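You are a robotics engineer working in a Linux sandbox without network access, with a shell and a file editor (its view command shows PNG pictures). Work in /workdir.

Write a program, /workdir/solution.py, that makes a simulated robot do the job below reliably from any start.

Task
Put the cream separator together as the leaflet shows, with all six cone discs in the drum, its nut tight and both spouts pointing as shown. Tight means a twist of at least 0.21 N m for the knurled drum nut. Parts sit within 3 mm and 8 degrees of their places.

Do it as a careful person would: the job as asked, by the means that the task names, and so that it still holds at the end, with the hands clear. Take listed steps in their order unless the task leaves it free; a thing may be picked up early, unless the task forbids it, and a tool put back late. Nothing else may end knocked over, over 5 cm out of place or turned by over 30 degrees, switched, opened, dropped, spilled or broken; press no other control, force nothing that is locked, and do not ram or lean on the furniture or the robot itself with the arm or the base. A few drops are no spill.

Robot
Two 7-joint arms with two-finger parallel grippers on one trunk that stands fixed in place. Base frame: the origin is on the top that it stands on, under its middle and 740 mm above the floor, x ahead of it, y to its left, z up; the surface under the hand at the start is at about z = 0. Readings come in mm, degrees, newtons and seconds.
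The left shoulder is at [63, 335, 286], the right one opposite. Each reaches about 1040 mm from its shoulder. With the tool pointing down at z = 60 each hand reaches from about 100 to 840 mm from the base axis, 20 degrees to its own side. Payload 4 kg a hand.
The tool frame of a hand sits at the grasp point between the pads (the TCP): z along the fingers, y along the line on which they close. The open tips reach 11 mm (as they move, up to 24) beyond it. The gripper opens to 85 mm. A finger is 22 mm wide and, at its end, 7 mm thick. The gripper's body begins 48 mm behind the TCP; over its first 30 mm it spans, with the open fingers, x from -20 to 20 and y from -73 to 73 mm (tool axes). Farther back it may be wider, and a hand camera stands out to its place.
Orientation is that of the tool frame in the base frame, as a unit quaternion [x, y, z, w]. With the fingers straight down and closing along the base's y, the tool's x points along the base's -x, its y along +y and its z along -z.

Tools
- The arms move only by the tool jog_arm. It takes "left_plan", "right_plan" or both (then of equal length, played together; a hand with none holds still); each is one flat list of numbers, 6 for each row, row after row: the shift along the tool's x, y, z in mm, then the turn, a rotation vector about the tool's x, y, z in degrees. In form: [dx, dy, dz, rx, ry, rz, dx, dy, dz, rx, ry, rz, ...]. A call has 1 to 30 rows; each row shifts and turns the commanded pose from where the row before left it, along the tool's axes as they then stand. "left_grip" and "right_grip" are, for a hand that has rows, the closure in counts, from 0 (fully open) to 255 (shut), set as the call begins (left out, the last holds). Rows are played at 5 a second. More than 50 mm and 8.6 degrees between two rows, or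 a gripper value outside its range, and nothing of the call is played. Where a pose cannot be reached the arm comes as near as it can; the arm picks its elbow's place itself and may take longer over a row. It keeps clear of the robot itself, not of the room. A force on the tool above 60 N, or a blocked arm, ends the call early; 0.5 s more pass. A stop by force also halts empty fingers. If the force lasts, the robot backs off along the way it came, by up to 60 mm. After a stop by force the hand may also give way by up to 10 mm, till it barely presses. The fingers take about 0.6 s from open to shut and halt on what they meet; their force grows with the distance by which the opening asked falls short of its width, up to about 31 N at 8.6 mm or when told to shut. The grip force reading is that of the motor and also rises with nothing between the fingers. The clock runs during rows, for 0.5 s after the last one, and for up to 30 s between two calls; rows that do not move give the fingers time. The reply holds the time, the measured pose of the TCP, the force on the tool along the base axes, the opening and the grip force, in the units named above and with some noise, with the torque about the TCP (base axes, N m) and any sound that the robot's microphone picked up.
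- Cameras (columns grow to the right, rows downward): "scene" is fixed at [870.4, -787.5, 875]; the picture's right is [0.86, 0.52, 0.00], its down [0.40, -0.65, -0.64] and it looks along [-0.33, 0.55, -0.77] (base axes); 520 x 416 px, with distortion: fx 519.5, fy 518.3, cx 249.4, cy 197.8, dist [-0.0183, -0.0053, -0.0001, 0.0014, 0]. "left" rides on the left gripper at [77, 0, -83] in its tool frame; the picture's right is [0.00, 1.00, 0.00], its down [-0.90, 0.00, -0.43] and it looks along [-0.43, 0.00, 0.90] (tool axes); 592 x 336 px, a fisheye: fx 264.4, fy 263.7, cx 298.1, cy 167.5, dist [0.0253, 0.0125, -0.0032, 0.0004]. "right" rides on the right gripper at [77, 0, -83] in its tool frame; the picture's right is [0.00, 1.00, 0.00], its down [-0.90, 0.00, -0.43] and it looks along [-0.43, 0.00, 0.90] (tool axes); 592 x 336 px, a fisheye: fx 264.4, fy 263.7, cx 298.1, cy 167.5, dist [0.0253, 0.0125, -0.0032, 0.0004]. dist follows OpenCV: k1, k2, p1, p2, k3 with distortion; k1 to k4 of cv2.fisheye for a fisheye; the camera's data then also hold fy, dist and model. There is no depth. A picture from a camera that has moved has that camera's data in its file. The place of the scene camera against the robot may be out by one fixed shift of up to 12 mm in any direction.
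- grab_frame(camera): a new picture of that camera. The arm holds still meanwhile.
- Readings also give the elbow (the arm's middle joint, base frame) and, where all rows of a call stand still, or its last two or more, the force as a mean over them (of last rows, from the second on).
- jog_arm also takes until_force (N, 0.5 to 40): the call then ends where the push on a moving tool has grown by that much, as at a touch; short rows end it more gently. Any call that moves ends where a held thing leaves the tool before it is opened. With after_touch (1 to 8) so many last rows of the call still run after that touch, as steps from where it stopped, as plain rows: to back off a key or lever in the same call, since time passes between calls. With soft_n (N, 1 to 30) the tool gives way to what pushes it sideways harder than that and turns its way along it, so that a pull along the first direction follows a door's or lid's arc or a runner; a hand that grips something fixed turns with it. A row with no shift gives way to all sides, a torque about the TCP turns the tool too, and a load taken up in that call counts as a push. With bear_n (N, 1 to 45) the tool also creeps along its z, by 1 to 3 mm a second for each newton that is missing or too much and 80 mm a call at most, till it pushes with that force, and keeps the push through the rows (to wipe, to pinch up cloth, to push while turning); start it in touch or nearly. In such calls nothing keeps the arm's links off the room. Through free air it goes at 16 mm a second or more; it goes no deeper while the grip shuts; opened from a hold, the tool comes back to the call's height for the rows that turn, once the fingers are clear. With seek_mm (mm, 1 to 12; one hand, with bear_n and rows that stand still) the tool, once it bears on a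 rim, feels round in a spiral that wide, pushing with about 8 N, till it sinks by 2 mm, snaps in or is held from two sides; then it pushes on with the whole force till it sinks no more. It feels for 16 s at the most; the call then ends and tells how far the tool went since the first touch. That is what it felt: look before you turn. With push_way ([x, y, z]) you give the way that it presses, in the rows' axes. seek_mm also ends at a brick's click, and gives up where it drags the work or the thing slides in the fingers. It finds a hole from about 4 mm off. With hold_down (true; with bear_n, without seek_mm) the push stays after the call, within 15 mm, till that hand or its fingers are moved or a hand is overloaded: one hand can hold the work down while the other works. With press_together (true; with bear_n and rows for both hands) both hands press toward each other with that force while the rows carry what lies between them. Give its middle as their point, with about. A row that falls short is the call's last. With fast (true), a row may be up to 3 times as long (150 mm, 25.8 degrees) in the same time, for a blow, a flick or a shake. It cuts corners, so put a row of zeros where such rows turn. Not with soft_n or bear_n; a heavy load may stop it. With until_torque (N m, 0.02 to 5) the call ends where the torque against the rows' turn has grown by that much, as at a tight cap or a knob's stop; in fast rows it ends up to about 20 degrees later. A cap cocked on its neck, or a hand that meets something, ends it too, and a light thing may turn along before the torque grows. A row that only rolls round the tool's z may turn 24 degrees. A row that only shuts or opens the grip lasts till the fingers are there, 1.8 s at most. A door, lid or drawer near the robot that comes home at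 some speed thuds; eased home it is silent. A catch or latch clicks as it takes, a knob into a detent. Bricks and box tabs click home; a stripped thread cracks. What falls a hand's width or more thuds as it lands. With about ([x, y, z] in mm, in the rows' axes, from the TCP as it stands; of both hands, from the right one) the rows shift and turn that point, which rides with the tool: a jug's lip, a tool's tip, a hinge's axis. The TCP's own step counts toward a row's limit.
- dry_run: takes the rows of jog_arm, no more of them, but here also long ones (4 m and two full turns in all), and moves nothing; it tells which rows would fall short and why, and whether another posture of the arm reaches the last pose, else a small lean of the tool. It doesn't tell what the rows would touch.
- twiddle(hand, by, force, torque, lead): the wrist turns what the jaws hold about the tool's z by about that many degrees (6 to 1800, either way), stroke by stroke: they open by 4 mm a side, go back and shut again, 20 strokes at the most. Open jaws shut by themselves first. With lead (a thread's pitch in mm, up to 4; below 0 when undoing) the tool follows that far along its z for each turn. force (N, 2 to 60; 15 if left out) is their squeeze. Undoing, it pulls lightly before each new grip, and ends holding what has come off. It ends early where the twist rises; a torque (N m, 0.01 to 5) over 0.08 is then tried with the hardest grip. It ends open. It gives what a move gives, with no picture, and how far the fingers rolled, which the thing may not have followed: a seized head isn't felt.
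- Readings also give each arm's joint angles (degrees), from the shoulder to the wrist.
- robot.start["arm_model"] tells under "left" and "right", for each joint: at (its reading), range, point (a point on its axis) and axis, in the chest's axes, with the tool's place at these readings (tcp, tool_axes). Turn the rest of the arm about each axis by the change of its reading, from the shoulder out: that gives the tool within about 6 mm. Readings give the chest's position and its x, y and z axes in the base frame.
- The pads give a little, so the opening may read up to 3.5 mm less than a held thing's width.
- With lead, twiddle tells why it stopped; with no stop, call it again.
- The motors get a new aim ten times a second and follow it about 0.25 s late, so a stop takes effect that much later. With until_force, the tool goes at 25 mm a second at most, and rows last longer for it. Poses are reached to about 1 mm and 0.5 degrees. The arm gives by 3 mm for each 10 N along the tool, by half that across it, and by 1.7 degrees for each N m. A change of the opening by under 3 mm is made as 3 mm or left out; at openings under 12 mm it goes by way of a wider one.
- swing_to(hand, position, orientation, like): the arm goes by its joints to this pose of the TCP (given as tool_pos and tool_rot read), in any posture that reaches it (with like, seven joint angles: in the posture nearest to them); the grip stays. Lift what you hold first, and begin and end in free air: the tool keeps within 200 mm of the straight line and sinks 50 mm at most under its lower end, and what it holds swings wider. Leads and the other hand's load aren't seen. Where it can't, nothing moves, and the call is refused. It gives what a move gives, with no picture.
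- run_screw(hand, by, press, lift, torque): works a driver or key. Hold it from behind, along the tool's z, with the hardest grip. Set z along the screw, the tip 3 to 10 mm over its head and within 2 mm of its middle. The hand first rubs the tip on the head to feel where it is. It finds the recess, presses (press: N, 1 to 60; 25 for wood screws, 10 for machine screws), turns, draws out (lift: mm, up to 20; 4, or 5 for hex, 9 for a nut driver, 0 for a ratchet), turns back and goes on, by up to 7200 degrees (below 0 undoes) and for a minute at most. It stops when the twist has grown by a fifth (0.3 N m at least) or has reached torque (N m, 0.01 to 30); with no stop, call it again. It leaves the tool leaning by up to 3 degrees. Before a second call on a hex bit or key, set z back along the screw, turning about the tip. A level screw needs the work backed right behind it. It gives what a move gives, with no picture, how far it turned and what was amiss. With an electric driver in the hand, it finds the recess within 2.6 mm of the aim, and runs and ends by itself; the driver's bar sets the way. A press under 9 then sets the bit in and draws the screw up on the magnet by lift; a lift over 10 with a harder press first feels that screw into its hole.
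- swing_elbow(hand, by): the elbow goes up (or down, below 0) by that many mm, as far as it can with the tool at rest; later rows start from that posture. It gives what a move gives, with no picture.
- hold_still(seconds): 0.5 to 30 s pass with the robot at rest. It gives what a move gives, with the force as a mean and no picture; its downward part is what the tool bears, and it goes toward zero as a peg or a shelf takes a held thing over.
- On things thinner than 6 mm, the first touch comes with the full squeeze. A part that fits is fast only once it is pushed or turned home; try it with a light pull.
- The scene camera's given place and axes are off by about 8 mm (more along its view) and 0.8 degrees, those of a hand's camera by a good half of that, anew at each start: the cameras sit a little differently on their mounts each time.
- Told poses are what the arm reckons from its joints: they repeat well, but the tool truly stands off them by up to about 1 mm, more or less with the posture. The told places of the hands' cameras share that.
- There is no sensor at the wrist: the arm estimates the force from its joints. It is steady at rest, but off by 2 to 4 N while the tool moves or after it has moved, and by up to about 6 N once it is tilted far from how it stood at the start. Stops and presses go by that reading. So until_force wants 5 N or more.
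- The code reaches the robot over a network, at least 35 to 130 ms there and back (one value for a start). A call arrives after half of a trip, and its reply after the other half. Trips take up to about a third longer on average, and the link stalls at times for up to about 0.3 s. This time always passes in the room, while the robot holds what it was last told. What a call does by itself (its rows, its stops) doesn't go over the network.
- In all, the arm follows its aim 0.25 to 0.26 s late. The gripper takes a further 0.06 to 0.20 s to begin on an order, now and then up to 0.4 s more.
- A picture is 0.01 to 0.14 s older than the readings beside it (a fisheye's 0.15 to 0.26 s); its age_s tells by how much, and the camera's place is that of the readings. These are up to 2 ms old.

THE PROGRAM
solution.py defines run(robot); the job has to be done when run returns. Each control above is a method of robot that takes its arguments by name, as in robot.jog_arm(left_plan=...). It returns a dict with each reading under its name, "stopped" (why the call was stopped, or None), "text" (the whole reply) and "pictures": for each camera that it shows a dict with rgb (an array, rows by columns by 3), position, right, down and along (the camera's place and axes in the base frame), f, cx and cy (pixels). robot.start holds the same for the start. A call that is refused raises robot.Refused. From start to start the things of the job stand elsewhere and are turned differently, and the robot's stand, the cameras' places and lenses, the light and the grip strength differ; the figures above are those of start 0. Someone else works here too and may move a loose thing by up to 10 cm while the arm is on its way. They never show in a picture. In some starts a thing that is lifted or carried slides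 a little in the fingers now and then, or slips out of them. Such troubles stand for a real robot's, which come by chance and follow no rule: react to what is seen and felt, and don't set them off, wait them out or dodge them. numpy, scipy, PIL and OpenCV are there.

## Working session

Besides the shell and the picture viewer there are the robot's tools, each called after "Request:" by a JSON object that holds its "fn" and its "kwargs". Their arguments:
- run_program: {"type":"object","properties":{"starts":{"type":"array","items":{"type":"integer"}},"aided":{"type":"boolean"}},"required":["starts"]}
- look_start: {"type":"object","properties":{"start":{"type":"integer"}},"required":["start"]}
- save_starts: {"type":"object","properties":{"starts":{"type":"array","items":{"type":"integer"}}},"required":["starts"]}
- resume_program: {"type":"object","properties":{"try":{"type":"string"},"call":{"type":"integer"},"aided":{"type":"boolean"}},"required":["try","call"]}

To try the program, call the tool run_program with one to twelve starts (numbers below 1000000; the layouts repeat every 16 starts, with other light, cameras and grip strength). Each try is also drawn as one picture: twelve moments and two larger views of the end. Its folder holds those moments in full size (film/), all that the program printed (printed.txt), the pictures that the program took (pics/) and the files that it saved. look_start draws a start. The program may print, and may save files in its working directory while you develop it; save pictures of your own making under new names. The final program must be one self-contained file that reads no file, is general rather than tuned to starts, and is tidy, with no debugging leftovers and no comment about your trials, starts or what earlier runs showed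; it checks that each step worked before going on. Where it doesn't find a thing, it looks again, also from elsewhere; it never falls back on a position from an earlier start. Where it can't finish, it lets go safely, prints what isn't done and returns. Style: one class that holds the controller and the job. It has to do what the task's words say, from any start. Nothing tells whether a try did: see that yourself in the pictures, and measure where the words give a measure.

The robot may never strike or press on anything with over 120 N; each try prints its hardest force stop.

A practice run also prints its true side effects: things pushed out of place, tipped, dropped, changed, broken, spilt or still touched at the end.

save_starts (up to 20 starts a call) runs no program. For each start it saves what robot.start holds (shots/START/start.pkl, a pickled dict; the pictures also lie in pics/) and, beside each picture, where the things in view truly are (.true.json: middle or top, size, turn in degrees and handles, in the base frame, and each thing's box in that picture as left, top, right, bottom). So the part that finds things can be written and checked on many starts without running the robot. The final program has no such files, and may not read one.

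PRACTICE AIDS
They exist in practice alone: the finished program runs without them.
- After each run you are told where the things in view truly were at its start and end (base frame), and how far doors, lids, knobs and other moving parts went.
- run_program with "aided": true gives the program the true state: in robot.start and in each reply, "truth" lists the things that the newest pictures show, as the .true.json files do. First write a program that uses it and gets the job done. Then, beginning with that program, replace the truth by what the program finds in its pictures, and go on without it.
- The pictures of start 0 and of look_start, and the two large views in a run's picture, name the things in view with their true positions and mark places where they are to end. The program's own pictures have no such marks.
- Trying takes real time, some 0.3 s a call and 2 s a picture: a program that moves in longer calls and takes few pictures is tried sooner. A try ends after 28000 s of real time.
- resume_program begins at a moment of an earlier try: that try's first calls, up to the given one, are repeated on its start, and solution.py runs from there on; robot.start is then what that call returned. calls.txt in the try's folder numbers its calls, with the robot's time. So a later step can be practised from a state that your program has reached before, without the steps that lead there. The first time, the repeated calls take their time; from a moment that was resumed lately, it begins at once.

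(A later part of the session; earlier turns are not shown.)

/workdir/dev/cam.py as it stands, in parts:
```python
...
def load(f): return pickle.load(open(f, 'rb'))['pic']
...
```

```bash
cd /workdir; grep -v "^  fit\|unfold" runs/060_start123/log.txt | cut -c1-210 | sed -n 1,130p
```

```text
  cal right 0.63 offset [ 0.   -0.   -0.36] [-2.32  0.35  5.33] [-0.5  -0.43 -0.19] [520.2 -86.3   0. ] z[-0. -0.] yaw 89.8 []
  cal left 0.53 offset [ 0.12  1.13 -1.  ] [-1.56  0.88 -8.45] [-0.56  0.09 -0.  ] [520.2 -86.3   0. ] z[-0. -0.] yaw 89.7 []
== snap 30 t=64.3 cpu=43 survey
  INJECT leave [-51.53  19.7    0.  ]
  row F [0.6, 1.4, 0.3] T [-0.05, 0.13, 0.22] l pos [520.4, -87.6, 180.4] open 30.7 0.0 q [50, 49, 20, 55, -15, 77, -32] elb -4 n 31
  stand 0.64 d [0.2 0.3 0.1] drift [0. 0.] yaw 89.9 []
  row F [1.5, 1.0, 0.1] T [-0.05, 0.28, 0.19] l pos [520.4, -87.6, 180.7] open 30.7 0.1 q [50, 49, 20, 55, -15, 77, -33] elb -4 n 33
  row F [0.8, 1.3, 0.4] T [-0.09, 0.13, 0.16] l pos [520.4, -86.9, 138.9] open 30.7 0.1 q [50, 51, 19, 59, -16, 72, -32] elb -4 n 34
  push short -0.9 off [ 0.2  0.2 -0.9] F [0.8, 1.3, 0.4] n 34
  row F [0.7, 1.2, -0.5] T [-0.11, 0.03, 0.11] l pos [519.4, -87.4, 140.4] open 30.7 0.1 q [50, 51, 19, 59, -16, 71, -32] elb -4 n 35
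  row F [0.0, 1.6, -0.1] T [-0.24, -0.03, 0.17] l pos [520.5, -86.8, 139.5] open 30.7 0.0 q [50, 51, 19, 59, -16, 71, -32] elb -3 n 36
  row F [0.7, 0.6, -0.2] T [-0.46, 0.02, 0.1] l pos [520.5, -87.6, 139.6] open 8.1 39.3 q [50, 51, 19, 59, -16, 71, -32] elb -4 n 37
  shut 8.1
  row F [1.6, -0.3, -17.3] T [-0.41, -0.17, 0.11] l pos [519.0, -85.5, 139.3] open 8.1 39.9 q [50, 51, 19, 59, -15, 72, -32] elb -3 n 38
  row F [0.0, 1.2, -20.9] T [0.01, 0.1, 0.06] l pos [470.1, -69.9, 163.8] open 8.1 39.5 q [54, 42, 20, 71, -14, 67, -34] elb -3 n 39
  row F [1.6, -0.7, -18.5] T [-0.07, 0.06, 0.22] l pos [470.6, -70.3, 140.6] open 8.1 39.7 q [54, 44, 19, 73, -14, 64, -33] elb -3 n 40
  row F [0.9, 0.7, 1.8] T [0.09, 0.12, 0.17] l pos [470.3, -69.4, 138.1] open 31.6 0.2 q [54, 44, 19, 74, -14, 63, -33] elb -4 n 41
  row F [0.7, -0.7, 0.2] T [0.01, 0.25, 0.04] l pos [469.7, -69.0, 178.7] open 31.6 0.1 q [54, 41, 19, 71, -13, 68, -34] elb -3 n 42
  stand 0.66 d [ 0.4 -0.7 -1.1] drift [0. 0.] yaw 89.9 []
  slid [-48.71  16.64   0.01] 0.22142680276498083
== snap 44 t=117.2 cpu=43 injected
-- 0 crank
  room [  0. -12.   0.]
  plan left merit 45.3 wide 26 grip 7.9/21 lean 90 [459.6 125.6  42.2] z[-26.9  -1. ] yaw 2.2
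  moved 0.6  loc p0046_l_crank []
  push short -0.2 off [ 0.1  0.3 -0.2] F [1.0, 1.2, 0.8] n 48
  shut 8.1
  picked l pos [460.3, 123.8, 75.0] open 8.1 39.5 q [30, 53, 20, 76, -23, 81, -6] elb -7 n 50
  push short 0.2 off [ 0.8 -0.2  0.2] F [-0.6, 2.5, 6.9] n 53
  held 0.59 d [ 0.6 -0.3 -0.4] [-0.   0.5 -0. ] open 8.1 p0054_l_crank [] [471.9  27.6  75.3]
  stand 0.61 d [ 0.2 -0.5  0.4] drift [ 0.1 -0.3] yaw 89.9 []
   ![57] stopped in row 4 (left hand): touch
  push short 31.4 off [-0.7 31.4  0.1] F [-0.2, 3.2, 3.4] n 57
  push short 0.7 off [1.5 0.9 0.7] F [-0.5, 1.5, 3.1] n 60
  held 0.64 d [ 0.1  0.1 -0.1] [-0.  -0.1 -0. ] open 8.1 p0061_l_crank [] [472.9  27.7  75.4]
  stand 0.63 d [-0.1 -0.  -0.1] drift [-0.  -0.2] yaw 89.8 []
   ![64] stopped in row 3 (left hand): touch
  push short 33.2 off [-0.2 33.2  0.7] F [-0.1, 3.5, 4.3] n 64
  held 0.58 d [-0.   0.2 -0. ] [0. 0. 0.] open 8.1 p0066_l_crank [] [471.3  17.3  75.5]
  stand 0.63 d [ 0.3 -0.   0.1] drift [ 0.2 -0.1] yaw 89.8 []
   ![69] stopped in row 3 (left hand): touch
  push short 38.6 off [ 0.2 38.6  1.3] F [-1.2, 3.5, 3.4] n 69
  held 0.57 d [ 0.   0.  -0.1] [ 0.  -0.2  0. ] open 8.1 p0071_l_crank [] [472.1  17.4  75.4]
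  stand 0.60 d [-0.1 -0.2  0.1] drift [ 0.1 -0.2] yaw 89.8 []
   ![74] stopped in row 4 (left hand): touch
  push short 31.9 off [-0.4 31.9 -0.5] F [0.1, 4.1, 4.0] n 74
  held 0.58 d [ 0.  -0.1 -0. ] [-0.  -0.1 -0. ] open 8.1 p0076_l_crank [] [470.9  18.6  75.5]
  stand 0.63 d [-0.3  0.  -0.1] drift [-0.1 -0.1] yaw 89.7 []
   ![79] stopped in row 4 (left hand): touch
  push short 32.9 off [-0.1 32.9 -0.2] F [-1.2, 4.1, 2.9] n 79
  held 0.57 d [-0.  -0.1 -0.1] [-0.   0.2 -0. ] open 8.1 p0081_l_crank [] [472.1  19.4  75.6]
  stand 0.61 d [ 0.5  0.1 -0.1] drift [ 0.2 -0. ] yaw 89.8 []
   ![84] stopped in row 3 (left hand): touch
  push short 40.1 off [ 1.6 40.1  0.7] F [-0.8, 1.8, 3.5] n 84
  held 0.60 d [ 0.1  0.1 -0.2] [0.  0.2 0. ] open 8.1 p0086_l_crank [] [472.   18.5  75.1]
  stand 0.62 d [-0.5 -0.1  0.2] drift [-0.1 -0. ] yaw 89.8 []
   ![89] stopped in row 3 (left hand): touch
  push short 38.7 off [-0.4 38.7  0.6] F [-2.2, 1.8, 4.9] n 89
  held 0.55 d [ 0.1  0.  -0.1] [ 0.  -0.3  0. ] open 8.1 p0091_l_crank [] [473.1  17.8  75.1]
  stand 0.62 d [-0.   0.1 -0.1] drift [-0.1  0. ] yaw 89.8 []
   ![94] stopped in row 3 (left hand): touch
  push short 41.0 off [ 0.  41.   0.1] F [0.6, 0.5, 5.6] n 94
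  held 0.58 d [ 0.1 -0.1 -0.2] [-0.   0.2 -0. ] open 8.1 p0096_l_crank [] [469.3  19.5  75.5]
  stand 0.63 d [ 0.1 -0.1  0.1] drift [ 0. -0.] yaw 89.7 []
   ![99] stopped in row 3 (left hand): touch
  push short 40.3 off [-0.3 40.3  2.3] F [-1.3, 4.4, 5.6] n 99
  held 0.53 d [ 0.   0.1 -0.1] [ 0.  -0.5  0. ] open 8.4 p0101_l_crank [] [471.   18.8  75. ]
  stand 0.63 d [-0.   0.1 -0. ] drift [-0.  0.] yaw 89.7 []
   ![104] stopped in row 3 (left hand): touch
  push short 33.5 off [ 1.1 33.5 -1. ] F [-1.2, 2.1, 3.4] n 104
Trying again: the crank does not go home.
  trouble l pos [450.8, 40.2, 54.3] open 8.1 40.4 q [78, 58, 13, 131, -61, -55, -15] elb -4 n 105
    []
== snap 105 t=187.2 cpu=44 trouble
-- 0 crank
  room [  0. -12.   0.]
  push short 0.1 off [-0.6  0.3  0.1] F [-0.9, 2.3, 5.0] n 109
  held 0.61 d [-0.  -0.2 -0.1] [-0.   0.5 -0. ] open 8.1 p0110_l_crank [] [471.   27.1  74.7]
  stand 0.63 d [-0.5  0.7 -0.5] drift [-0.3  0.4] yaw 89.8 []
   ![113] stopped in row 4 (left hand): touch
  push short 32.2 off [ 0.4 32.2  0.3] F [-1.9, 3.9, 7.3] n 113
  held 0.62 d [-0.   0.1 -0. ] [0.  0.2 0. ] open 8.1 p0115_l_crank [] [469.7  16.5  75.7]
  stand 0.62 d [-0.2  0.1  0.1] drift [-0.3  0.3] yaw 89.7 []
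   ![118] stopped in row 3 (left hand): touch
  push short 38.9 off [ 0.1 38.9  0.1] F [-0.4, 0.6, 3.0] n 118
  held 0.57 d [0. 0. 0.] [ 0.  -0.2 -0. ] open 8.1 p0120_l_crank [] [470.9  19.4  74.8]
  stand 0.62 d [0.1 0.2 0. ] drift [-0.1  0.3] yaw 89.8 []
   ![123] stopped in row 3 (left hand): touch
  push short 40.1 off [ 0.7 40.1  1.2] F [-0.8, 3.4, 3.1] n 123
  held 0.58 d [ 0.   0.  -0.1] [ 0. -0.  0.] open 8.1 p0125_l_crank [] [472.   19.7  74.7]
  stand 0.63 d [ 0.1 -0.2  0.1] drift [-0.   0.1] yaw 89.8 []
   ![128] stopped in row 3 (left hand): touch
  push short 36.7 off [-1.6 36.7 -0.7] F [-1.8, 0.4, 3.0] n 128
  held 0.59 d [ 0.  -0.  -0.1] [-0.   0.1 -0. ] open 8.1 p0130_l_crank [] [470.6  20.4  75.2]
  stand 0.61 d [ 0.2  0.1 -0. ] drift [0.1 0.1] yaw 89.9 []
   ![133] stopped in row 3 (left hand): touch
  push short 36.0 off [-1.1 36.  -0.2] F [-0.3, 1.1, 2.3] n 133
  held 0.61 d [-0.  -0.   0.1] [ 0. -0.  0.] open 8.1 p0135_l_crank [] [472.2  20.6  75. ]
  stand 0.65 d [-0.2  0.2  0.2] drift [-0.   0.2] yaw 89.9 []
   ![138] stopped in row 2 (left hand): touch
  push short 37.8 off [-0.6 37.8  1.1] F [-0.1, 0.1, 6.5] n 138
  held 0.59 d [-0.  0. -0.] [-0.   0.1 -0. ] open 8.1 p0140_l_crank [] [469.1  17.6  75.2]
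  stand 0.63 d [ 0.1 -0.4 -0.2] drift [ 0.1 -0.1] yaw 89.8 []
   ![143] stopped in row 3 (left hand): touch
  push short 39.1 off [-1.4 39.1  0.7] F [-0.8, 1.9, 4.5] n 143
  held 0.58 d [ 0.  0. -0.] [ 0.  -0.4  0. ] open 8.1 p0145_l_crank [] [472.8  18.7  74.8]
  stand 0.60 d [-0.2  0.1 -0. ] drift [-0.1 -0. ] yaw 89.9 []
   ![148] stopped in row 3 (left hand): touch
  push short 41.1 off [ 0.2 41.1 -0. ] F [0.4, 2.1, 4.6] n 148
  held 0.60 d [ 0.1 -0.  -0.1] [-0.   0.4  0. ] open 8.1 p0150_l_crank [] [468.   20.1  74.7]
  stand 0.60 d [ 0.  -0.  -0.1] drift [-0.1 -0. ] yaw 89.8 []
   ![153] stopped in row 3 (left hand): touch
  push short 38.6 off [-0.7 38.6  2.1] F [0.0, 2.6, 3.8] n 153
  held 0.55 d [ 0.  0. -0.] [ 0.  -0.3  0. ] open 8.1 p0155_l_crank [] [469.5  18.8  74.8]
  stand 0.62 d [0.1 0.1 0.1] drift [0. 0.] yaw 89.8 []
   ![158] stopped in row 4 (left hand): touch
  push short 32.8 off [ 0.6 32.8 -1.3] F [-0.8, 3.0, 0.6] n 158
Trying again: the crank does not go home.
  trouble l pos [451.3, 39.5, 54.5] open 8.1 39.4 q [42, 65, -34, 129, 118, 93, -173] elb -49 n 159
    []
== snap 159 t=247.3 cpu=45 trouble
-- 0 crank
  room [  0. -12.   0.]
  push short 1.0 off [-1.  -1.3  1. ] F [-1.6, 5.4, 4.1] n 164
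  held 0.57 d [-0.1 -0.2 -0.1] [-0.   0.3 -0. ] open 8.1 p0165_l_crank [] [470.1  26.4  75.2]
  stand 0.64 d [-0.3  0.1 -0. ] drift [-0.1  0.1] yaw 89.7 []
   ![168] stopped in row 4 (left hand): touch
  push short 32.3 off [ 0.2 32.3  0.7] F [-0.7, 5.0, 6.2] n 168
  held 0.59 d [-0.   0.1 -0.2] [0.  0.3 0. ] open 8.1 p0170_l_crank [] [470.2  16.8  75.4]
  stand 0.62 d [ 0.4 -0.   0. ] drift [0.2 0. ] yaw 89.8 []
```

```bash
cd /workdir/dev; cat t63.py; cat t65.py; cat t64.py; python3 t63.py 060; python3 t65.py 060
```

```text
"""crank: pushes needed and posture at the last look before the first push"""
import glob,pickle,re,sys,numpy as np
from types import SimpleNamespace
for run in sorted(sum((glob.glob(f'/workdir/runs/{r}_start*') for r in sys.argv[1:]),[]),key=lambda r:(int(r.split('start')[1])%16,r)):
    L=open(run+'/log.txt').read()
    if '-- 0 crank' not in L: continue
    seg=L[L.index('-- 0 crank'):].split('-- 1 ')[0]
    seg=seg[seg.index('picked'):]
    pushes=re.findall(r'push short ([-\d.]+) off \[([^\]]*)\]',seg)
    P=[(float(a),[float(x) for x in b.split()]) for a,b in pushes]
    P=[(a,o) for a,o in P if abs(abs(o[1])-abs(a))<0.25*abs(a)+0.3 and a>0.5]
    first=re.search(r'(p\d+_[lr]_crank)[^\n]*\n[^\n]*\n(?:   !\[[^\n]*\n)?  push short [\d.]+ off \[[^\]]*\] F[^\n]*\n(?=  (?:room|held|stand)|   !)',seg)
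    names=re.findall(r'held.*(p\d+_[lr]_crank)',seg); name=names[min(1,len(names)-1)]
    d=pickle.load(open(f'{run}/{name}.pkl','rb')); h=d['hand']; r=d['read']
    print(int(run.split('start')[1])%16,run[-12:],h[0],[int(x) for x in r[h+'_joint angles']],'elbow',int(r[h+'_elbow'][2]),[round(a) for a,o in P][:12],'dx',[o[0] for a,o in P][:4])
"""crank: believed bore direction in the tool frame (deg off tool y), sideways place, and the pushes"""
import glob,pickle,re,sys,numpy as np
np.set_printoptions(suppress=True)
rows=[]
for run in sorted(sum((glob.glob(f'/workdir/runs/{r}_start*') for r in sys.argv[1:]),[])):
    L=open(run+'/log.txt').read()
    if '-- 0 crank' not in L: continue
    seg=L[L.index('-- 0 crank'):].split('-- 1 ')[0]
    seg=seg[seg.index('picked'):]
    P=[(float(a),[float(x) for x in b.split()]) for a,b in re.findall(r'push short ([-\d.]+) off \[([^\]]*)\]',seg)]
    P=[round(a) for a,o in P if abs(abs(o[1])-abs(a))<0.25*abs(a)+0.3 and a>0.5]
    names=re.findall(r'held.*(p\d+_[lr]_crank)',seg)
    H=[pickle.load(open(f'{run}/{n}.pkl','rb'))['world']['load'].held for n in (names[0],names[-1])]
    last=sorted(glob.glob(run+'/p*_crank.pkl'))[-1]; w=pickle.load(open(last,'rb'))['world']
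    if w['released']: H[1]=w['released'].load.held
    f=lambda h:(np.degrees(h[[0,2],2]).round(1), round(float((h@[0,0,20.9,1])[1]),1))
    rows.append((len(P),run[-12:],*f(H[0]),*f(H[1]),P[:8]))
for r in sorted(rows,key=lambda r:r[0]): print(*r)
import sys; a=sys.argv[1:]; sys.argv=sys.argv[:1]
exec(open('pv.py').read().split("if __name__")[0])
ims=[]
for x in a:
    run,n=x.split(':'); v,b=pload(find(run,n)); B,c=belief(v,b)
    ims.append(draw(v,[],crop=(230,90,490,290),s=2.4)); ims.append(draw(v,B,cols=c,crop=(230,90,490,290),s=2.4))
pack(ims,'/workdir/v/a.png')
0 060_start208 l [80, 60, 18, 106, 98, 42, -167] elbow 492 [2] dx [0.3]
1 060_start209 l [66, 57, 13, 122, -54, -51, -6] elbow 511 [31, 2] dx [0.9, 0.1]
11 060_start123 l [77, 58, 13, 131, -61, -55, -15] elbow 506 [31, 1, 33, 39, 32, 33, 40, 39, 41, 40, 34, 32] dx [-0.7, 1.5, -0.2, 0.2]
13 060_start205 l [50, 61, -16, 110, 122, 71, -161] elbow 487 [31, 32, 33, 34, 34, 34, 4, 2, 9, 2, 32, 32] dx [3.4, 3.6, 3.3, 3.5]
14 060_start190 l [79, 58, 16, 116, 99, 47, -175] elbow 503 [2] dx [0.7]
14 060_start206 l [80, 59, 15, 109, 88, 48, -165] elbow 497 [31, 32, 32, 1] dx [-2.8, -3.3, -4.3, 1.2]
15 060_start191 l [69, 57, 12, 122, -60, -51, -4] elbow 513 [32, 2] dx [0.7, 0.3]
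15 060_start207 l [71, 58, 15, 124, -59, -51, -8] elbow 506 [2] dx [0.2]
1 060_start190 [0.4 0.3] -0.1 [ 0. -0.] -0.2 [2]
1 060_start207 [-0.  -0.3] 1.0 [ 0. -0.] -0.0 [2]
1 060_start208 [-0.3 -0.2] -0.2 [-0.  0.] -0.1 [2]
2 060_start191 [0.3 0.2] 0.6 [-0.  0.] 0.3 [32, 2]
2 060_start209 [-0.1  0.2] -0.1 [0. 0.] -0.4 [31, 2]
4 060_start206 [ 0.3 -0.2] 0.4 [-0.  0.] -0.0 [31, 32, 32, 1]
46 060_start123 [ 0. -0.] 0.2 [ 0. -0.] 0.1 [31, 1, 33, 39, 32, 33, 40, 39]
47 060_start205 [-0.   0.2] -0.2 [-0.  0.] -0.7 [31, 32, 33, 34, 34, 34, 4, 2]
```

```bash
cd /workdir; grep -v "^  fit\|unfold" runs/060_start205/log.txt | cut -c1-190 | sed -n 1,150p
```

```text
  cal right 0.67 offset [-0.   -0.   -0.04] [-3.29  0.41  3.46] [ 0.09 -0.32 -0.  ] [ 519.9 -186.5    0. ] z[-0. -0.] yaw 89.9 []
  cal left 0.54 offset [-0.49 -1.33  0.1 ] [  0.43  -0.66 -10.06] [-0.21  0.04  0.14] [ 519.9 -186.5    0. ] z[-0. -0.] yaw 90.5 []
== snap 29 t=63.5 cpu=50 survey
  INJECT surprise [25.34 55.46  0.  ]
  row F [1.5, -1.0, 1.4] T [0.12, 0.23, 0.08] l pos [520.1, -184.7, 179.1] open 31.1 0.1 q [42, 66, -37, 23, 33, 94, 33] elb -9 n 30
  stand 0.68 d [-0.2 -0.  -0. ] drift [0. 0.] yaw 90.5 []
  row F [1.0, 1.0, 0.6] T [-0.16, 0.1, 0.01] l pos [519.7, -186.2, 177.6] open 31.1 0.1 q [42, 66, -37, 22, 34, 94, 33] elb -9 n 32
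  row F [-1.0, 2.4, 1.1] T [-0.37, 0.03, 0.2] l pos [520.4, -185.0, 139.4] open 31.1 0.0 q [40, 67, -40, 29, 36, 89, 30] elb -16 n 33
  push short 0.9 off [0.2 0.2 0.9] F [-1.0, 2.4, 1.1] n 33
  row F [-0.7, 0.8, 2.4] T [-0.11, -0.03, 0.18] l pos [520.3, -184.7, 137.9] open 31.1 0.1 q [39, 67, -40, 30, 36, 88, 30] elb -17 n 34
  row F [-0.6, 0.6, -0.6] T [-0.15, -0.04, 0.11] l pos [520.1, -186.2, 138.5] open 31.1 0.0 q [40, 68, -40, 27, 36, 90, 31] elb -15 n 35
  row F [-0.7, 0.5, -0.7] T [-0.12, -0.12, 0.07] l pos [520.2, -186.2, 138.6] open 8.0 34.7 q [40, 68, -40, 27, 36, 90, 31] elb -15 n 36
  shut 8.0
  row F [3.1, -3.5, -11.7] T [-0.27, -0.24, 0.04] l pos [520.3, -185.8, 138.7] open 8.0 34.7 q [40, 68, -40, 26, 36, 91, 32] elb -14 n 37
  row F [-2.7, -2.1, -13.1] T [-0.35, 0.0, -0.09] l pos [539.9, -131.6, 148.0] open 8.0 35.1 q [32, 63, -40, 38, 35, 86, 33] elb -23 n 38
  row F [-5.4, -4.8, -8.7] T [-0.18, -0.06, -0.14] l pos [539.3, -134.1, 147.0] open 8.0 35.2 q [32, 63, -40, 39, 35, 85, 32] elb -24 n 39
  row F [-1.3, 1.6, -0.4] T [-0.29, -0.12, 0.11] l pos [538.7, -134.1, 146.9] open 31.5 0.1 q [32, 63, -40, 39, 35, 85, 32] elb -24 n 40
  row F [0.1, 1.6, -0.2] T [-0.22, 0.11, 0.01] l pos [545.3, -130.5, 193.1] open 31.5 0.0 q [33, 61, -40, 33, 34, 91, 34] elb -18 n 41
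  stand 0.73 d [  0.3 -15.3  -8.4] drift [0. 0.] yaw 90.5 []
  slid [18.56 36.22 -0.03] 0.09223283342110733
== snap 43 t=116.3 cpu=51 injected
-- 0 crank
  room [ 0. -6.  0.]
  plan left merit 52.4 wide 26 grip 7.9/21 lean 90 [439.4  18.9  42.7] z[-26.9  -1.5] yaw 3.1
  moved 1.9  loc p0045_l_crank []
  push short -0.5 off [-0.  -0.2 -0.5] F [1.7, 1.1, 2.9] n 47
  shut 8.0
  picked l pos [440.0, 21.5, 74.4] open 8.0 34.7 q [16, 58, -28, 68, 7, 78, -42] elb -19 n 49
  push short 0.5 off [0.7 0.3 0.5] F [-2.1, 2.1, -0.2] n 52
  held 0.47 d [ 0.2 -0.4  0.1] [ 0.2 -0.3  0. ] open 8.0 p0053_l_crank [] [520.2 -88.8  75. ]
  stand 0.51 d [19.9 36.4  0.6] drift [0. 0.] yaw 90.1 []
Trying again: the stand has been moved.
  trouble l pos [498.6, -67.4, 53.3] open 8.0 34.5 q [78, 59, 16, 107, 100, 45, -168] elb -6 n 53
    []
== snap 53 t=136.0 cpu=53 trouble
-- 0 crank
  room [  0. -36.   0.]
  row F [1.7, 0.0, -0.7] T [0.16, 0.16, -0.26] r pos [540.3, -150.4, 178.1] open 31.5 0.0 q [25, 34, 8, 84, -5, 62, -16] elb -1 n 55
  stand 0.64 d [-0.6  0.  -0.5] drift [-0.4  0. ] yaw 90.3 []
  row F [2.1, 0.0, -1.0] T [0.12, 0.27, -0.27] r pos [539.6, -149.9, 179.7] open 31.5 0.1 q [25, 33, 8, 84, -5, 62, -15] elb -1 n 57
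  row F [2.6, 0.9, -0.5] T [-0.16, 0.3, -0.1] r pos [539.2, -150.7, 137.3] open 31.5 0.0 q [25, 36, 7, 87, -5, 56, -15] elb 0 n 58
  push short -1.4 off [-0.  -0.6 -1.4] F [2.6, 0.9, -0.5] n 58
  row F [2.6, 0.0, -1.1] T [0.01, 0.27, -0.12] r pos [539.5, -149.4, 139.4] open 31.5 0.1 q [25, 36, 7, 87, -5, 56, -15] elb -1 n 59
  row F [2.6, 0.7, -0.8] T [-0.07, 0.34, -0.13] r pos [539.2, -151.0, 138.1] open 31.5 0.0 q [24, 36, 7, 87, -5, 56, -15] elb 0 n 60
  row F [2.3, 3.6, -1.7] T [-0.1, 0.19, -0.21] r pos [539.0, -150.1, 138.5] open 8.0 34.7 q [24, 36, 7, 87, -5, 56, -15] elb -1 n 61
  shut 8.0
  row F [2.3, -1.8, -22.2] T [0.11, 0.3, -0.26] r pos [538.2, -151.7, 141.2] open 8.0 35.0 q [24, 36, 7, 87, -5, 57, -15] elb 0 n 62
   ![63] stopped in row 5 (right hand): the held thing left the tool; the commanded pose is now the measured one
  row F [0.1, 0.4, -1.1] T [0.12, -0.01, -0.23] r pos [541.4, -180.0, 160.5] open 0.0 28.4 q [21, 33, 7, 88, -5, 57, -12] elb -1 n 63
  row F [1.0, -0.8, 6.4] T [0.2, 0.43, -0.17] r pos [541.6, -180.3, 141.8] open 0.0 28.4 q [21, 35, 7, 89, -5, 55, -11] elb -1 n 64
  row F [1.1, -4.7, -0.4] T [0.24, 0.07, -0.25] r pos [541.4, -182.9, 141.2] open 33.2 0.0 q [21, 35, 7, 89, -5, 55, -12] elb -1 n 65
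  row F [2.3, -0.9, -0.4] T [0.13, 0.29, -0.26] r pos [541.0, -179.9, 179.2] open 31.8 0.1 q [21, 32, 7, 86, -5, 60, -12] elb 0 n 66
  stand 0.64 d [-4.5 12.8 -3.5] drift [0. 0.] yaw 90.3 []
Trying again: the stand needed more room.
  trouble l pos [468.4, 451.2, 299.2] open 8.0 34.6 q [-37, 19, -28, 87, 9, 75, 7] elb -6 n 68
    []
== snap 68 t=163.1 cpu=53 trouble
-- 0 crank
  room [  0. -24.   0.]
  row F [1.6, -1.3, -1.1] T [0.21, 0.02, -0.17] r pos [536.2, -167.3, 177.3] open 31.8 0.1 q [23, 32, 7, 86, -4, 60, -14] elb 0 n 69
  stand 0.59 d [0.2 0.  0.1] drift [0.1 0. ] yaw 90.4 []
  row F [1.3, -0.9, -0.6] T [0.18, 0.11, -0.11] r pos [537.8, -168.0, 178.6] open 31.8 0.0 q [22, 32, 7, 86, -4, 61, -14] elb 0 n 71
  row F [2.9, -0.5, 0.7] T [0.04, 0.33, -0.1] r pos [536.6, -167.6, 138.3] open 31.8 0.0 q [23, 35, 6, 89, -4, 54, -14] elb -1 n 72
  push short -0.3 off [-0.9 -0.2 -0.3] F [2.9, -0.5, 0.7] n 72
  row F [2.8, 0.8, -1.1] T [-0.13, 0.33, -0.07] r pos [537.5, -167.9, 138.9] open 31.8 0.1 q [22, 35, 6, 90, -4, 54, -13] elb -1 n 73
  row F [2.8, 1.3, -0.8] T [0.02, 0.32, -0.13] r pos [537.4, -167.5, 138.7] open 8.0 35.2 q [22, 35, 6, 90, -4, 54, -13] elb -1 n 74
  shut 8.0
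  row F [0.2, -0.5, -21.9] T [-0.07, -0.02, -0.17] r pos [536.4, -169.2, 141.6] open 8.0 34.4 q [22, 35, 6, 89, -4, 55, -13] elb 0 n 75
   ![76] stopped in row 4 (right hand): the held thing left the tool; the commanded pose is now the measured one
  row F [2.4, -0.1, 0.1] T [0.01, 0.26, -0.18] r pos [540.8, -185.7, 159.7] open 0.0 27.8 q [20, 33, 6, 89, -4, 56, -12] elb -1 n 76
  row F [0.8, -0.9, 7.0] T [-0.03, 0.18, -0.22] r pos [541.3, -185.7, 141.9] open 0.0 28.1 q [20, 34, 6, 91, -5, 53, -11] elb 0 n 77
  row F [2.4, -3.6, 0.6] T [0.25, 0.2, -0.12] r pos [541.1, -187.3, 142.0] open 33.2 0.0 q [20, 34, 6, 90, -4, 53, -11] elb 0 n 78
  row F [1.2, 0.0, -1.4] T [-0.09, 0.0, -0.21] r pos [539.3, -185.9, 178.6] open 31.8 0.1 q [20, 31, 6, 88, -4, 59, -12] elb -1 n 79
  stand 0.54 d [-4.6 11.6 -3.3] drift [0. 0.] yaw 90.6 []
Trying again: the stand needed more room.
  trouble l pos [468.5, 451.0, 299.2] open 8.0 34.6 q [-37, 19, -28, 87, 9, 75, 7] elb -6 n 81
    []
== snap 81 t=180.8 cpu=53 trouble
-- 0 crank
  room [  6. -12.   0.]
  row F [1.9, -1.0, -0.6] T [0.08, 0.19, -0.24] r pos [535.6, -173.0, 177.9] open 31.8 0.0 q [20, 32, 4, 87, -3, 59, -14] elb 0 n 82
  stand 0.51 d [-0.2 -0.4  0.1] drift [-0.1 -0.3] yaw 90.7 []
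  row F [1.2, 0.0, -0.8] T [-0.07, 0.13, -0.25] r pos [536.3, -175.3, 179.0] open 31.8 0.2 q [20, 31, 4, 87, -3, 59, -14] elb -1 n 84
  row F [2.5, -0.5, 1.3] T [0.09, 0.25, -0.15] r pos [536.4, -174.7, 138.6] open 31.8 0.1 q [21, 34, 6, 91, -4, 53, -13] elb 0 n 85
  push short 0.0 off [-0.3 -0.2  0. ] F [2.5, -0.5, 1.3] n 85
  row F [2.5, 3.0, 0.3] T [-0.08, 0.12, -0.14] r pos [537.3, -173.9, 138.5] open 8.0 35.2 q [21, 34, 6, 91, -4, 53, -12] elb 0 n 86
  shut 8.0
  row F [1.6, -0.2, -21.0] T [-0.04, 0.27, -0.14] r pos [536.1, -175.7, 142.3] open 8.0 34.6 q [21, 34, 6, 90, -4, 54, -13] elb 0 n 87
   ![88] stopped in row 3 (right hand): the held thing left the tool; the commanded pose is now the measured one
  row F [2.8, 1.1, 0.6] T [-0.13, 0.24, -0.06] r pos [546.4, -184.3, 161.4] open 0.0 28.4 q [19, 33, 6, 89, -5, 56, -11] elb -1 n 88
  row F [-5.9, -2.3, 18.5] T [0.12, 0.16, -0.04] r pos [546.8, -184.9, 148.1] open 0.0 28.5 q [19, 34, 5, 90, -5, 53, -11] elb 0 n 89
  row F [0.1, -0.2, -0.2] T [0.14, -0.1, -0.26] r pos [546.6, -185.1, 147.8] open 31.8 0.0 q [19, 34, 5, 90, -5, 54, -10] elb -1 n 90
  row F [2.8, -0.1, -1.6] T [0.03, 0.28, -0.26] r pos [544.6, -185.5, 178.5] open 31.8 0.1 q [20, 31, 6, 88, -4, 58, -11] elb 0 n 91
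  stand 0.40 d [-4.8  2.5 -9.6] drift [0. 0.] yaw 84.3 []
Trying again: the stand needed more room.
  trouble l pos [468.5, 451.0, 299.2] open 8.0 35.3 q [-37, 19, -28, 87, 9, 75, 7] elb -6 n 93
    []
== snap 93 t=199.5 cpu=55 trouble
-- 0 crank
  room [0. 0. 0.]
  push short 0.3 off [ 2.  -0.   0.3] F [-3.2, 0.7, 0.9] n 95
  held 0.51 d [ 0.2 -0.  -0.2] [0.  0.1 0. ] open 8.0 p0096_l_crank [] [554.6 -84.7  77.3]
  stand 0.31 d [0.3 1.1 2.2] drift [0.2 0.6] yaw 84.3 []
   ![99] stopped in row 4 (left hand): touch
  push short 30.7 off [ 3.4 30.5  0.5] F [-0.8, 3.6, 1.7] n 99
  held 0.50 d [ 0.1 -0.1 -0.2] [0. 0. 0.] open 8.0 p0101_l_crank [] [552.1 -90.7  80.1]
  stand 0.33 d [ 0.2 -1.  -0.9] drift [ 0.3 -0.2] yaw 84.2 []
   ![104] stopped in row 4 (left hand): touch
  push short 32.2 off [ 3.6 32.   1. ] F [0.1, 2.9, 1.6] n 104
  held 0.52 d [ 0.1 -0.  -0.1] [-0. -0.  0.] open 8.0 p0106_l_crank [] [552.5 -93.1  78.3]
  stand 0.33 d [ 0.3 -0.8  0. ] drift [ 0.3 -0.6] yaw 84.2 []
   ![109] stopped in row 4 (left hand): touch
  push short 32.7 off [ 3.3 32.6  0.3] F [-0.9, 2.8, 0.8] n 109
  held 0.52 d [ 0.  -0.  -0.1] [0.  0.1 0. ] open 8.0 p0111_l_crank [] [553.6 -93.7  77.7]
  stand 0.30 d [ 0.2 -0.9 -1.1] drift [ 0.3 -0.9] yaw 84.3 []
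   ![114] stopped in row 4 (left hand): touch
  push short 33.6 off [ 3.5 33.4  0.2] F [-3.2, 1.4, 1.8] n 114
  held 0.54 d [ 0.  -0.  -0.1] [-0.   0.1 -0. ] open 8.0 p0116_l_crank [] [552.  -94.3  78.3]
  stand 0.31 d [ 0.2 -0.3 -0. ] drift [ 0.3 -0.7] yaw 84.3 []
   ![119] stopped in row 3 (left hand): touch
  push short 34.1 off [ 3.3 33.9  0.7] F [-2.0, 0.6, 0.1] n 119
  held 0.52 d [-0.   0.2  0.2] [-0.  -0.4 -0. ] open 8.0 p0121_l_crank [] [554.4 -94.9  77.9]
  stand 0.30 d [ 0.   0.1 -0.1] drift [ 0.2 -0.4] yaw 84.3 []
   ![123] stopped in row 4 (left hand): touch
  push short 33.6 off [ 2.7 33.5  0.4] F [-2.2, 2.1, 2.0] n 123
  held 0.55 d [ 0.  -0.2 -0.2] [-0.   0.4  0. ] open 8.0 p0125_l_crank [] [552.8 -93.7  76.6]
  stand 0.00 d [0. 0. 0.] drift [ 0.2 -0.4] yaw 84.3 []
  stand 0.31 d [-0.8  1.7 -0. ] drift [-0.3  0.8] yaw 84.2 []
  stand 0.45 d [-0.6  0.2 -0. ] drift [-0.6  0.6] yaw 91.0 []
Trying again: the stand did not show past the crank.
  trouble l pos [472.3, 449.9, 301.7] open 8.0 34.6 q [-53, 27, -58, 85, 23, 80, -5] elb -27 n 131
    []
== snap 131 t=259.0 cpu=66 trouble
-- 0 crank
  room [0. 0. 0.]
  push short -0.7 off [ 0.4 -1.4 -0.7] F [-0.7, 0.3, 2.2] n 133
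  held 0.53 d [-0.   0.1  0.2] [ 0.  -0.3  0. ] open 8.0 p0134_l_crank [] [542.  -85.8  75.9]
  stand 0.31 d [-0.5 -0.5  0.1] drift [-0.7  0. ] yaw 91.6 []
   ![136] stopped in row 9 (left hand): touch
  push short 4.2 off [-0.5  4.2 -0.3] F [-3.3, 1.9, -2.5] n 136
  push short 1.6 off [0.1 1.6 0.1] F [-4.1, 4.4, -1.4] n 137
  stand 0.34 d [ 2.1 -0.   0. ] drift [0.8 0. ] yaw 91.6 []
  stand 0.54 d [-1.6  0.9 -0. ] drift [-0.5  0.5] yaw 91.7 []
  check 0.68 [-0.1 -0.1 -0.7] z[3.9 0.3] yaw 0.9 misfit 3.5 abs [-3.9 47.9] p0142_l_crank []
  push short -0.1 off [ 0.2 -0.3 -0. ] F [-2.6, -0.5, 1.6] n 145
  shut 8.0
Trying again: the crank was not quite in its place.
  trouble l pos [520.2, -72.4, 52.2] open 8.0 34.7 q [56, 62, -14, 103, 108, 70, -158] elb -7 n 147
    []
== snap 147 t=297.4 cpu=69 trouble
```

```bash
cd /workdir; grep -v "^  fit\|unfold" runs/060_start206/log.txt | cut -c1-190 | sed -n 1,75p
```

```text
  cal right 0.61 offset [-0.    0.   -0.48] [ 0.13  0.64 -3.01] [ 0.13 -0.09 -0.03] [ 519.3 -137.4    0. ] z[-0.  0.] yaw 96.0 []
  cal left 0.60 offset [ 0.01 -0.16 -0.19] [-0.65 -2.49 -1.42] [-0.09 -0.07 -0.08] [ 519.3 -137.4    0. ] z[-0. -0.] yaw 95.9 []
== snap 30 t=62.0 cpu=43 survey
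  INJECT leave [-68.83  44.83   0.  ]
  row F [1.2, 2.0, -1.0] T [-0.44, 0.28, 0.15] l pos [519.1, -137.3, 178.2] open 31.5 0.1 q [45, 54, -1, 43, 1, 82, 37] elb 2 n 31
  stand 0.71 d [-0.3 -0.3 -0.1] drift [0. 0.] yaw 95.9 []
  row F [0.7, -0.6, -1.1] T [0.01, 0.29, 0.15] l pos [519.1, -137.6, 179.1] open 31.5 0.1 q [44, 54, -1, 42, 1, 82, 38] elb 2 n 33
  row F [-0.5, 0.3, -0.6] T [0.1, -0.18, 0.31] l pos [519.0, -137.8, 138.2] open 31.5 0.1 q [44, 56, -2, 46, 1, 76, 38] elb 2 n 34
  push short -0.5 off [ 0.1 -0.2 -0.5] F [-0.5, 0.3, -0.6] n 34
  row F [-0.6, 0.8, -1.0] T [0.01, -0.19, 0.34] l pos [519.1, -137.7, 138.0] open 8.0 25.3 q [44, 56, -1, 46, 1, 76, 37] elb 2 n 35
  shut 8.0
  row F [2.5, -1.2, -13.3] T [-0.05, -0.18, 0.2] l pos [518.8, -136.6, 142.0] open 8.0 25.3 q [44, 56, -1, 46, 1, 77, 37] elb 1 n 36
   ![37] stopped in row 3 (left hand): the held thing left the tool; the commanded pose is now the measured one
  row F [-1.3, -0.3, -1.4] T [0.09, -0.15, 0.15] l pos [501.8, -126.7, 153.1] open 0.0 20.2 q [45, 52, -2, 53, 1, 74, 37] elb 3 n 37
  row F [-1.6, 2.6, 3.8] T [-0.08, -0.12, 0.39] l pos [502.0, -126.9, 141.0] open 0.0 20.2 q [45, 52, -2, 54, 2, 73, 36] elb 2 n 38
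  row F [-4.0, 0.7, -0.6] T [0.1, 0.25, 0.26] l pos [498.4, -127.1, 138.9] open 33.1 0.0 q [45, 52, -2, 54, 1, 73, 37] elb 3 n 39
  row F [-0.2, -0.8, -1.6] T [0.22, 0.06, 0.19] l pos [501.9, -126.5, 178.1] open 31.9 0.0 q [45, 51, -2, 50, 2, 78, 37] elb 2 n 40
  stand 0.64 d [13.4 -8.2 -3. ] drift [-1.7  1.8] yaw 98.9 []
  slid [-3.22  2.7  -0.15] 3.046807959843534
== snap 42 t=112.4 cpu=44 injected
-- 0 crank
  room [6. 0. 0.]
  plan left merit 52.8 wide 26 grip 7.9/21 lean 90 [439.3  94.2  42.7] z[-26.7   2.9] yaw -6.3
  moved 0.2  loc p0044_l_crank []
  push short 0.0 off [-0.7  0.1  0. ] F [-2.2, 1.1, -1.3] n 46
  shut 8.0
  picked l pos [439.9, 94.7, 75.0] open 8.0 24.7 q [31, 52, 11, 76, -16, 79, -9] elb -2 n 49
  push short 0.4 off [0.9 0.1 0.4] F [0.5, 1.4, -0.3] n 52
  held 0.54 d [ 0.  -0.3  0.1] [-0.2  0.2 -0.3] open 8.0 p0053_l_crank [] [501.5 -38.9  75. ]
  stand 0.50 d [ 0.7 -0.4  0.3] drift [-0.6  0.9] yaw 98.8 []
   ![56] stopped in row 5 (left hand): touch
  push short 31.1 off [-2.8 31.   0.5] F [2.6, 1.4, -1.2] n 56
  held 0.60 d [0.1 0.  0.4] [ 0.  -0.4 -0. ] open 8.0 p0058_l_crank [] [501.3 -48.2  73.9]
  stand 0.54 d [ 0.3 -0.3 -0. ] drift [-0.2  0.4] yaw 98.7 []
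   ![60] stopped in row 4 (left hand): touch
  push short 31.8 off [-3.3 31.6 -0.3] F [3.4, 1.4, -1.4] n 60
  held 0.58 d [-0.   0.1  0.4] [ 0.  -0.6  0. ] open 8.0 p0062_l_crank [] [501.2 -48.3  75.5]
  stand 0.54 d [ 0.2 -0.1  0. ] drift [-0.   0.1] yaw 98.6 []
   ![64] stopped in row 4 (left hand): touch
  push short 32.0 off [-4.3 31.7  0.2] F [1.4, 2.3, -1.0] n 64
  held 0.59 d [ 0.  -0.1 -0.1] [-0.   0.4 -0. ] open 8.0 p0066_l_crank [] [504.1 -47.8  72.9]
  stand 0.53 d [ 0.1  1.  -0.1] drift [0.1 0.7] yaw 98.4 []
  push short 1.4 off [ 1.2  1.6 -1.2] F [3.5, 2.7, -0.6] n 69
  stand 0.64 d [-0.2 -0.5 -0. ] drift [-0.1  0.1] yaw 98.3 []
  check 0.66 [-0.7 -1.   0.8] z[ 2.2 -0.8] yaw -0.1 misfit 1.6 abs [-6.9 50.3] p0072_l_crank []
== snap 72 t=152.5 cpu=44 crank
-- 1 drum bottom
  plan right merit 52.9 wide 34 grip 16/57 lean 0 [ 626.4 -533.4   81.6] z[-0. -0.] yaw -15.0
  moved 0.5  loc p0075_r_drum_bottom []
  push short -0.4 off [ 0.4  0.5 -0.4] F [-2.2, -1.3, 1.5] n 77
  shut 15.6
  picked r pos [626.6, -533.4, 114.6] open 15.6 24.4 q [-11, 49, 17, 67, -14, 64, 13] elb -7 n 80
  held 0.53 d [-0.6  0.3  0.1] [-0.1 -0.3 -0. ] open 15.6 p0082_r_drum_bottom [] [ 515.1 -135.1  139.3]
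  stand 0.50 d [-0.6  0.1  0. ] drift [-0.4  0.1] yaw 97.5 []
   ![85] stopped in row 5 (right hand): touch
  push short 12.2 off [ 1.5  0.  12.2] F [0.2, -0.1, -0.7] n 85
  push short 1.7 off [-0.3  0.5  1.7] F [0.3, -0.9, 2.0] n 92
  stand 0.53 d [-0.2  0.3  0. ] drift [-0.4  0.2] yaw 97.0 []
  check 0.69 [-0.1 -0.6  0. ] z[ 0.4 -0.5] yaw 0.0 misfit 1.0 abs [-0.4 -0.1] p0095_r_drum_bottom []
== snap 95 t=186.8 cpu=46 drum bottom
The separator is put together.
```

```bash
cd /workdir; python3 - <<'E'
import json,glob
f=sorted(glob.glob('shots/3/pics/*.true.json'))[0]
T=json.load(open(f))
for t in (T if isinstance(T,list) else T.get('things',T)):
    if 'crank' in t['name'] or 'stand' in t['name']: print(t)
E
grep -n "'stand'\|'crank'" -A8 dev/p2_shapes.py | sed -n 1,70p; grep -v "^  fit\|unfold" runs/060_start123/log.txt | grep "push short\|Trying\|trouble l" | cut -c1-120 | tail -52; cat dev/res.sh
```

```text
{'name': 'separator stand', 'centre': [511.0, -180.0, 62.0], 'size': [142.0, 150.0, 124.0], 'yaw': 89.0, 'tilt': 0, 'foot_top_z': [0.0, 124.0], 'box': [157, 82, 241, 170]}
{'name': 'crank', 'centre': [442.0, 52.0, 21.0], 'size': [69.0, 22.0, 76.0], 'yaw': 101.0, 'tilt': 90, 'foot_top_z': [10.0, 32.0], 'box': [319, 62, 361, 115]}
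17:    'stand': [block('red', 59.5, 74.8, 2.5, 10, rounding=24),
18-              solid('red', [(0, 10), (44.7, 10), (35.5, 22), (33.5, 28), (32.5, 38), (32.5, 93.6),
19-                            (46, 93.6), (46, 99.6), (39.6, 99.6), (39.6, 104.4), (37.5, 106.5),
20-                            (0, 106.5)]),
21-              rod('pale', 9.1, 106.5, 111.7), block('pale', 3.8, 3.8, 111.7, 123.3),
22-              rod('red', 16, 28, 50, at=(0, 0, 74.4), axis=X),
23-              block('pale', 4.3, 4.3, 50, 81.8, at=(0, 0, 74.4), axis=X)],
24:    'crank': [block('red', 10.5, 10.5, 0, 24.7, rounding=1.3),
25-              block('red', 25.6, 6.8, 17, 24.8, at=(36.2, 0, 0)),
26-              solid('black', [(0, 24.8), (6.6, 24.8), (10.7, 31.5), (10.7, 63.8), (6.7, 69),
27-                              (0, 69)], at=(54, 0, 0))],
28-    'drum bottom': [solid('pale', [(0, 0), (15, 0), (15, 8), (29, 8), (29, 16), (11, 18),
29-                                   (11, 31.5), (8, 31.5), (8, 79.7), (6, 83), (0, 83)])],
30-    'sealing ring': [solid('black', [(24, 0), (29, 0), (29, 4), (24, 4)])],
31-    'cone disc': [solid('pale', [(22, 0), (24, 0), (24, 1.8), (12.6, 16), (8.6, 16), (8.6, 13.5),
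32-                                  (11, 13.5)])],
--
64:FIXTURES = ('stand', 'full rack', 'tray', 'leaflet')
65-
66-
67-def tip_reach(opening):
68-    """How far the fingertips stand beyond the tool's centre point at this opening."""
69-    return np.sqrt(57.15 ** 2 - (opening / 2 - 5) ** 2) - 32.5
70-
71-
72-PAD = block('black', 11, 3.35, -36.4, 0, rounding=0.3)
  push short 40.3 off [-0.3 40.3  2.3] F [-1.3, 4.4, 5.6] n 99
  push short 33.5 off [ 1.1 33.5 -1. ] F [-1.2, 2.1, 3.4] n 104
Trying again: the crank does not go home.
  trouble l pos [450.8, 40.2, 54.3] open 8.1 40.4 q [78, 58, 13, 131, -61, -55, -15] elb -4 n 105
  push short 0.1 off [-0.6  0.3  0.1] F [-0.9, 2.3, 5.0] n 109
  push short 32.2 off [ 0.4 32.2  0.3] F [-1.9, 3.9, 7.3] n 113
  push short 38.9 off [ 0.1 38.9  0.1] F [-0.4, 0.6, 3.0] n 118
  push short 40.1 off [ 0.7 40.1  1.2] F [-0.8, 3.4, 3.1] n 123
  push short 36.7 off [-1.6 36.7 -0.7] F [-1.8, 0.4, 3.0] n 128
  push short 36.0 off [-1.1 36.  -0.2] F [-0.3, 1.1, 2.3] n 133
  push short 37.8 off [-0.6 37.8  1.1] F [-0.1, 0.1, 6.5] n 138
  push short 39.1 off [-1.4 39.1  0.7] F [-0.8, 1.9, 4.5] n 143
  push short 41.1 off [ 0.2 41.1 -0. ] F [0.4, 2.1, 4.6] n 148
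  push short 38.6 off [-0.7 38.6  2.1] F [0.0, 2.6, 3.8] n 153
  push short 32.8 off [ 0.6 32.8 -1.3] F [-0.8, 3.0, 0.6] n 158
Trying again: the crank does not go home.
  trouble l pos [451.3, 39.5, 54.5] open 8.1 39.4 q [42, 65, -34, 129, 118, 93, -173] elb -49 n 159
  push short 1.0 off [-1.  -1.3  1. ] F [-1.6, 5.4, 4.1] n 164
  push short 32.3 off [ 0.2 32.3  0.7] F [-0.7, 5.0, 6.2] n 168
  push short 38.8 off [ 0.6 38.8  0.3] F [-1.6, 3.5, 3.9] n 173
  push short 38.9 off [-0.1 38.9  1.2] F [-0.2, 2.3, 3.3] n 178
  push short 41.4 off [-1.  41.4 -0.7] F [0.8, 0.3, 5.6] n 183
  push short 32.9 off [-0.  32.9 -0.6] F [-1.9, 2.6, 5.0] n 188
  push short 40.1 off [ 1.1 40.1  0.7] F [-1.5, 2.6, 2.5] n 193
  push short 35.1 off [ 1.  35.1  0.5] F [-2.9, 5.0, 8.8] n 198
  push short 40.8 off [ 1.5 40.8 -0.6] F [-0.5, 2.3, 4.0] n 203
  push short 39.2 off [ 0.3 39.2  2.3] F [-1.1, 1.9, 1.4] n 208
  push short 31.6 off [ 0.3 31.6 -1.9] F [-0.1, 3.4, 2.8] n 213
Trying again: the crank does not go home.
  trouble l pos [450.2, 40.1, 55.3] open 8.1 40.2 q [42, 65, -34, 129, 117, 92, -172] elb -47 n 214
  push short 1.7 off [ 0.6 -0.7  1.7] F [1.2, 3.9, 2.3] n 219
  push short 31.3 off [ 0.1 31.3  0. ] F [0.4, 2.7, 3.3] n 223
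  push short 39.4 off [-0.2 39.4  0.1] F [-0.4, 2.1, 4.5] n 227
  push short 38.9 off [ 0.9 38.9  0.7] F [0.3, 2.8, 5.1] n 232
  push short 31.1 off [-0.8 31.1 -0.7] F [1.4, 1.2, 4.2] n 237
  push short 31.8 off [-0.5 31.8 -0.5] F [-1.7, 0.6, 2.9] n 241
  push short 31.1 off [-0.  31.1  0.7] F [2.5, 1.9, 5.3] n 246
  push short 1.0 off [ 0.5 -0.2  1. ] F [-0.9, 3.1, 6.8] n 249
  push short 34.4 off [ 0.5 34.4  0.2] F [-0.2, 4.1, 4.0] n 253
  push short 31.6 off [ 1.5 31.6 -0.4] F [2.1, 2.2, 4.0] n 257
  push short 36.7 off [ 0.7 36.7  1.5] F [-1.2, 1.4, 4.3] n 262
  push short 31.5 off [-0.4 31.5 -1.1] F [-1.0, 2.3, 1.2] n 267
Trying again: the crank does not go home.
  trouble l pos [450.2, 39.2, 55.8] open 8.1 39.8 q [43, 63, -32, 129, 117, 90, -173] elb -43 n 268
  push short 0.8 off [ 0.4 -1.9  0.8] F [-0.7, 2.9, 4.0] n 273
  push short 35.8 off [-0.3 35.8  0.2] F [-0.5, 0.1, 5.0] n 277
  push short 40.2 off [ 0.4 40.2  0.2] F [-0.8, 1.9, 6.4] n 282
  push short 39.8 off [-0.3 39.8  0.8] F [-1.6, 2.2, 5.7] n 287
  push short 2.0 off [-0.5  2.  -0.6] F [-0.1, 4.6, 1.8] n 292
  push short -0.9 off [-1.1  0.  -0.9] F [-0.2, -1.4, 0.0] n 301
  push short 11.4 off [-0.4  0.6 11.4] F [-1.3, -1.6, 0.3] n 309
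  push short 1.8 off [0.4 0.2 1.8] F [-0.4, -2.0, 2.4] n 311
#!/bin/bash
# res.sh RUN SNAP : build a resume program
cd /workdir/dev; sed "s#SNAP#/workdir/runs/$1/snap$2.pkl#" r_res.py > /tmp/r_res.py; ./build.sh x_debug.py /tmp/r_res.py
```

```bash
cd /workdir/dev; export OMP_NUM_THREADS=1 OPENBLAS_NUM_THREADS=1; python3 t64.py 060_start123:61 060_start123:115 060_start208:41; ls ../runs/060_start208 | head -40
```

```text
calls.txt
film
film.png
log.txt
p0004_l_survey.pkl
p0006_l_survey.pkl
p0008_l_survey.pkl
p0010_r_survey.pkl
p0012_r_survey.pkl
p0014_r_survey.pkl
p0016_r_survey.pkl
p0018_r_survey.pkl
p0020_r_survey.pkl
p0022_r_survey.pkl
p0025_l_survey.pkl
p0027_l_survey.pkl
p0029_l_survey.pkl
p0032_l_crank.pkl
p0041_l_crank.pkl
p0046_l_crank.pkl
p0049_r_drum_bottom.pkl
p0055_r_drum_bottom.pkl
p0060_r_drum_bottom.pkl
pics
printed.txt
snap29.pkl
snap46.pkl
snap60.pkl
solution.py
```

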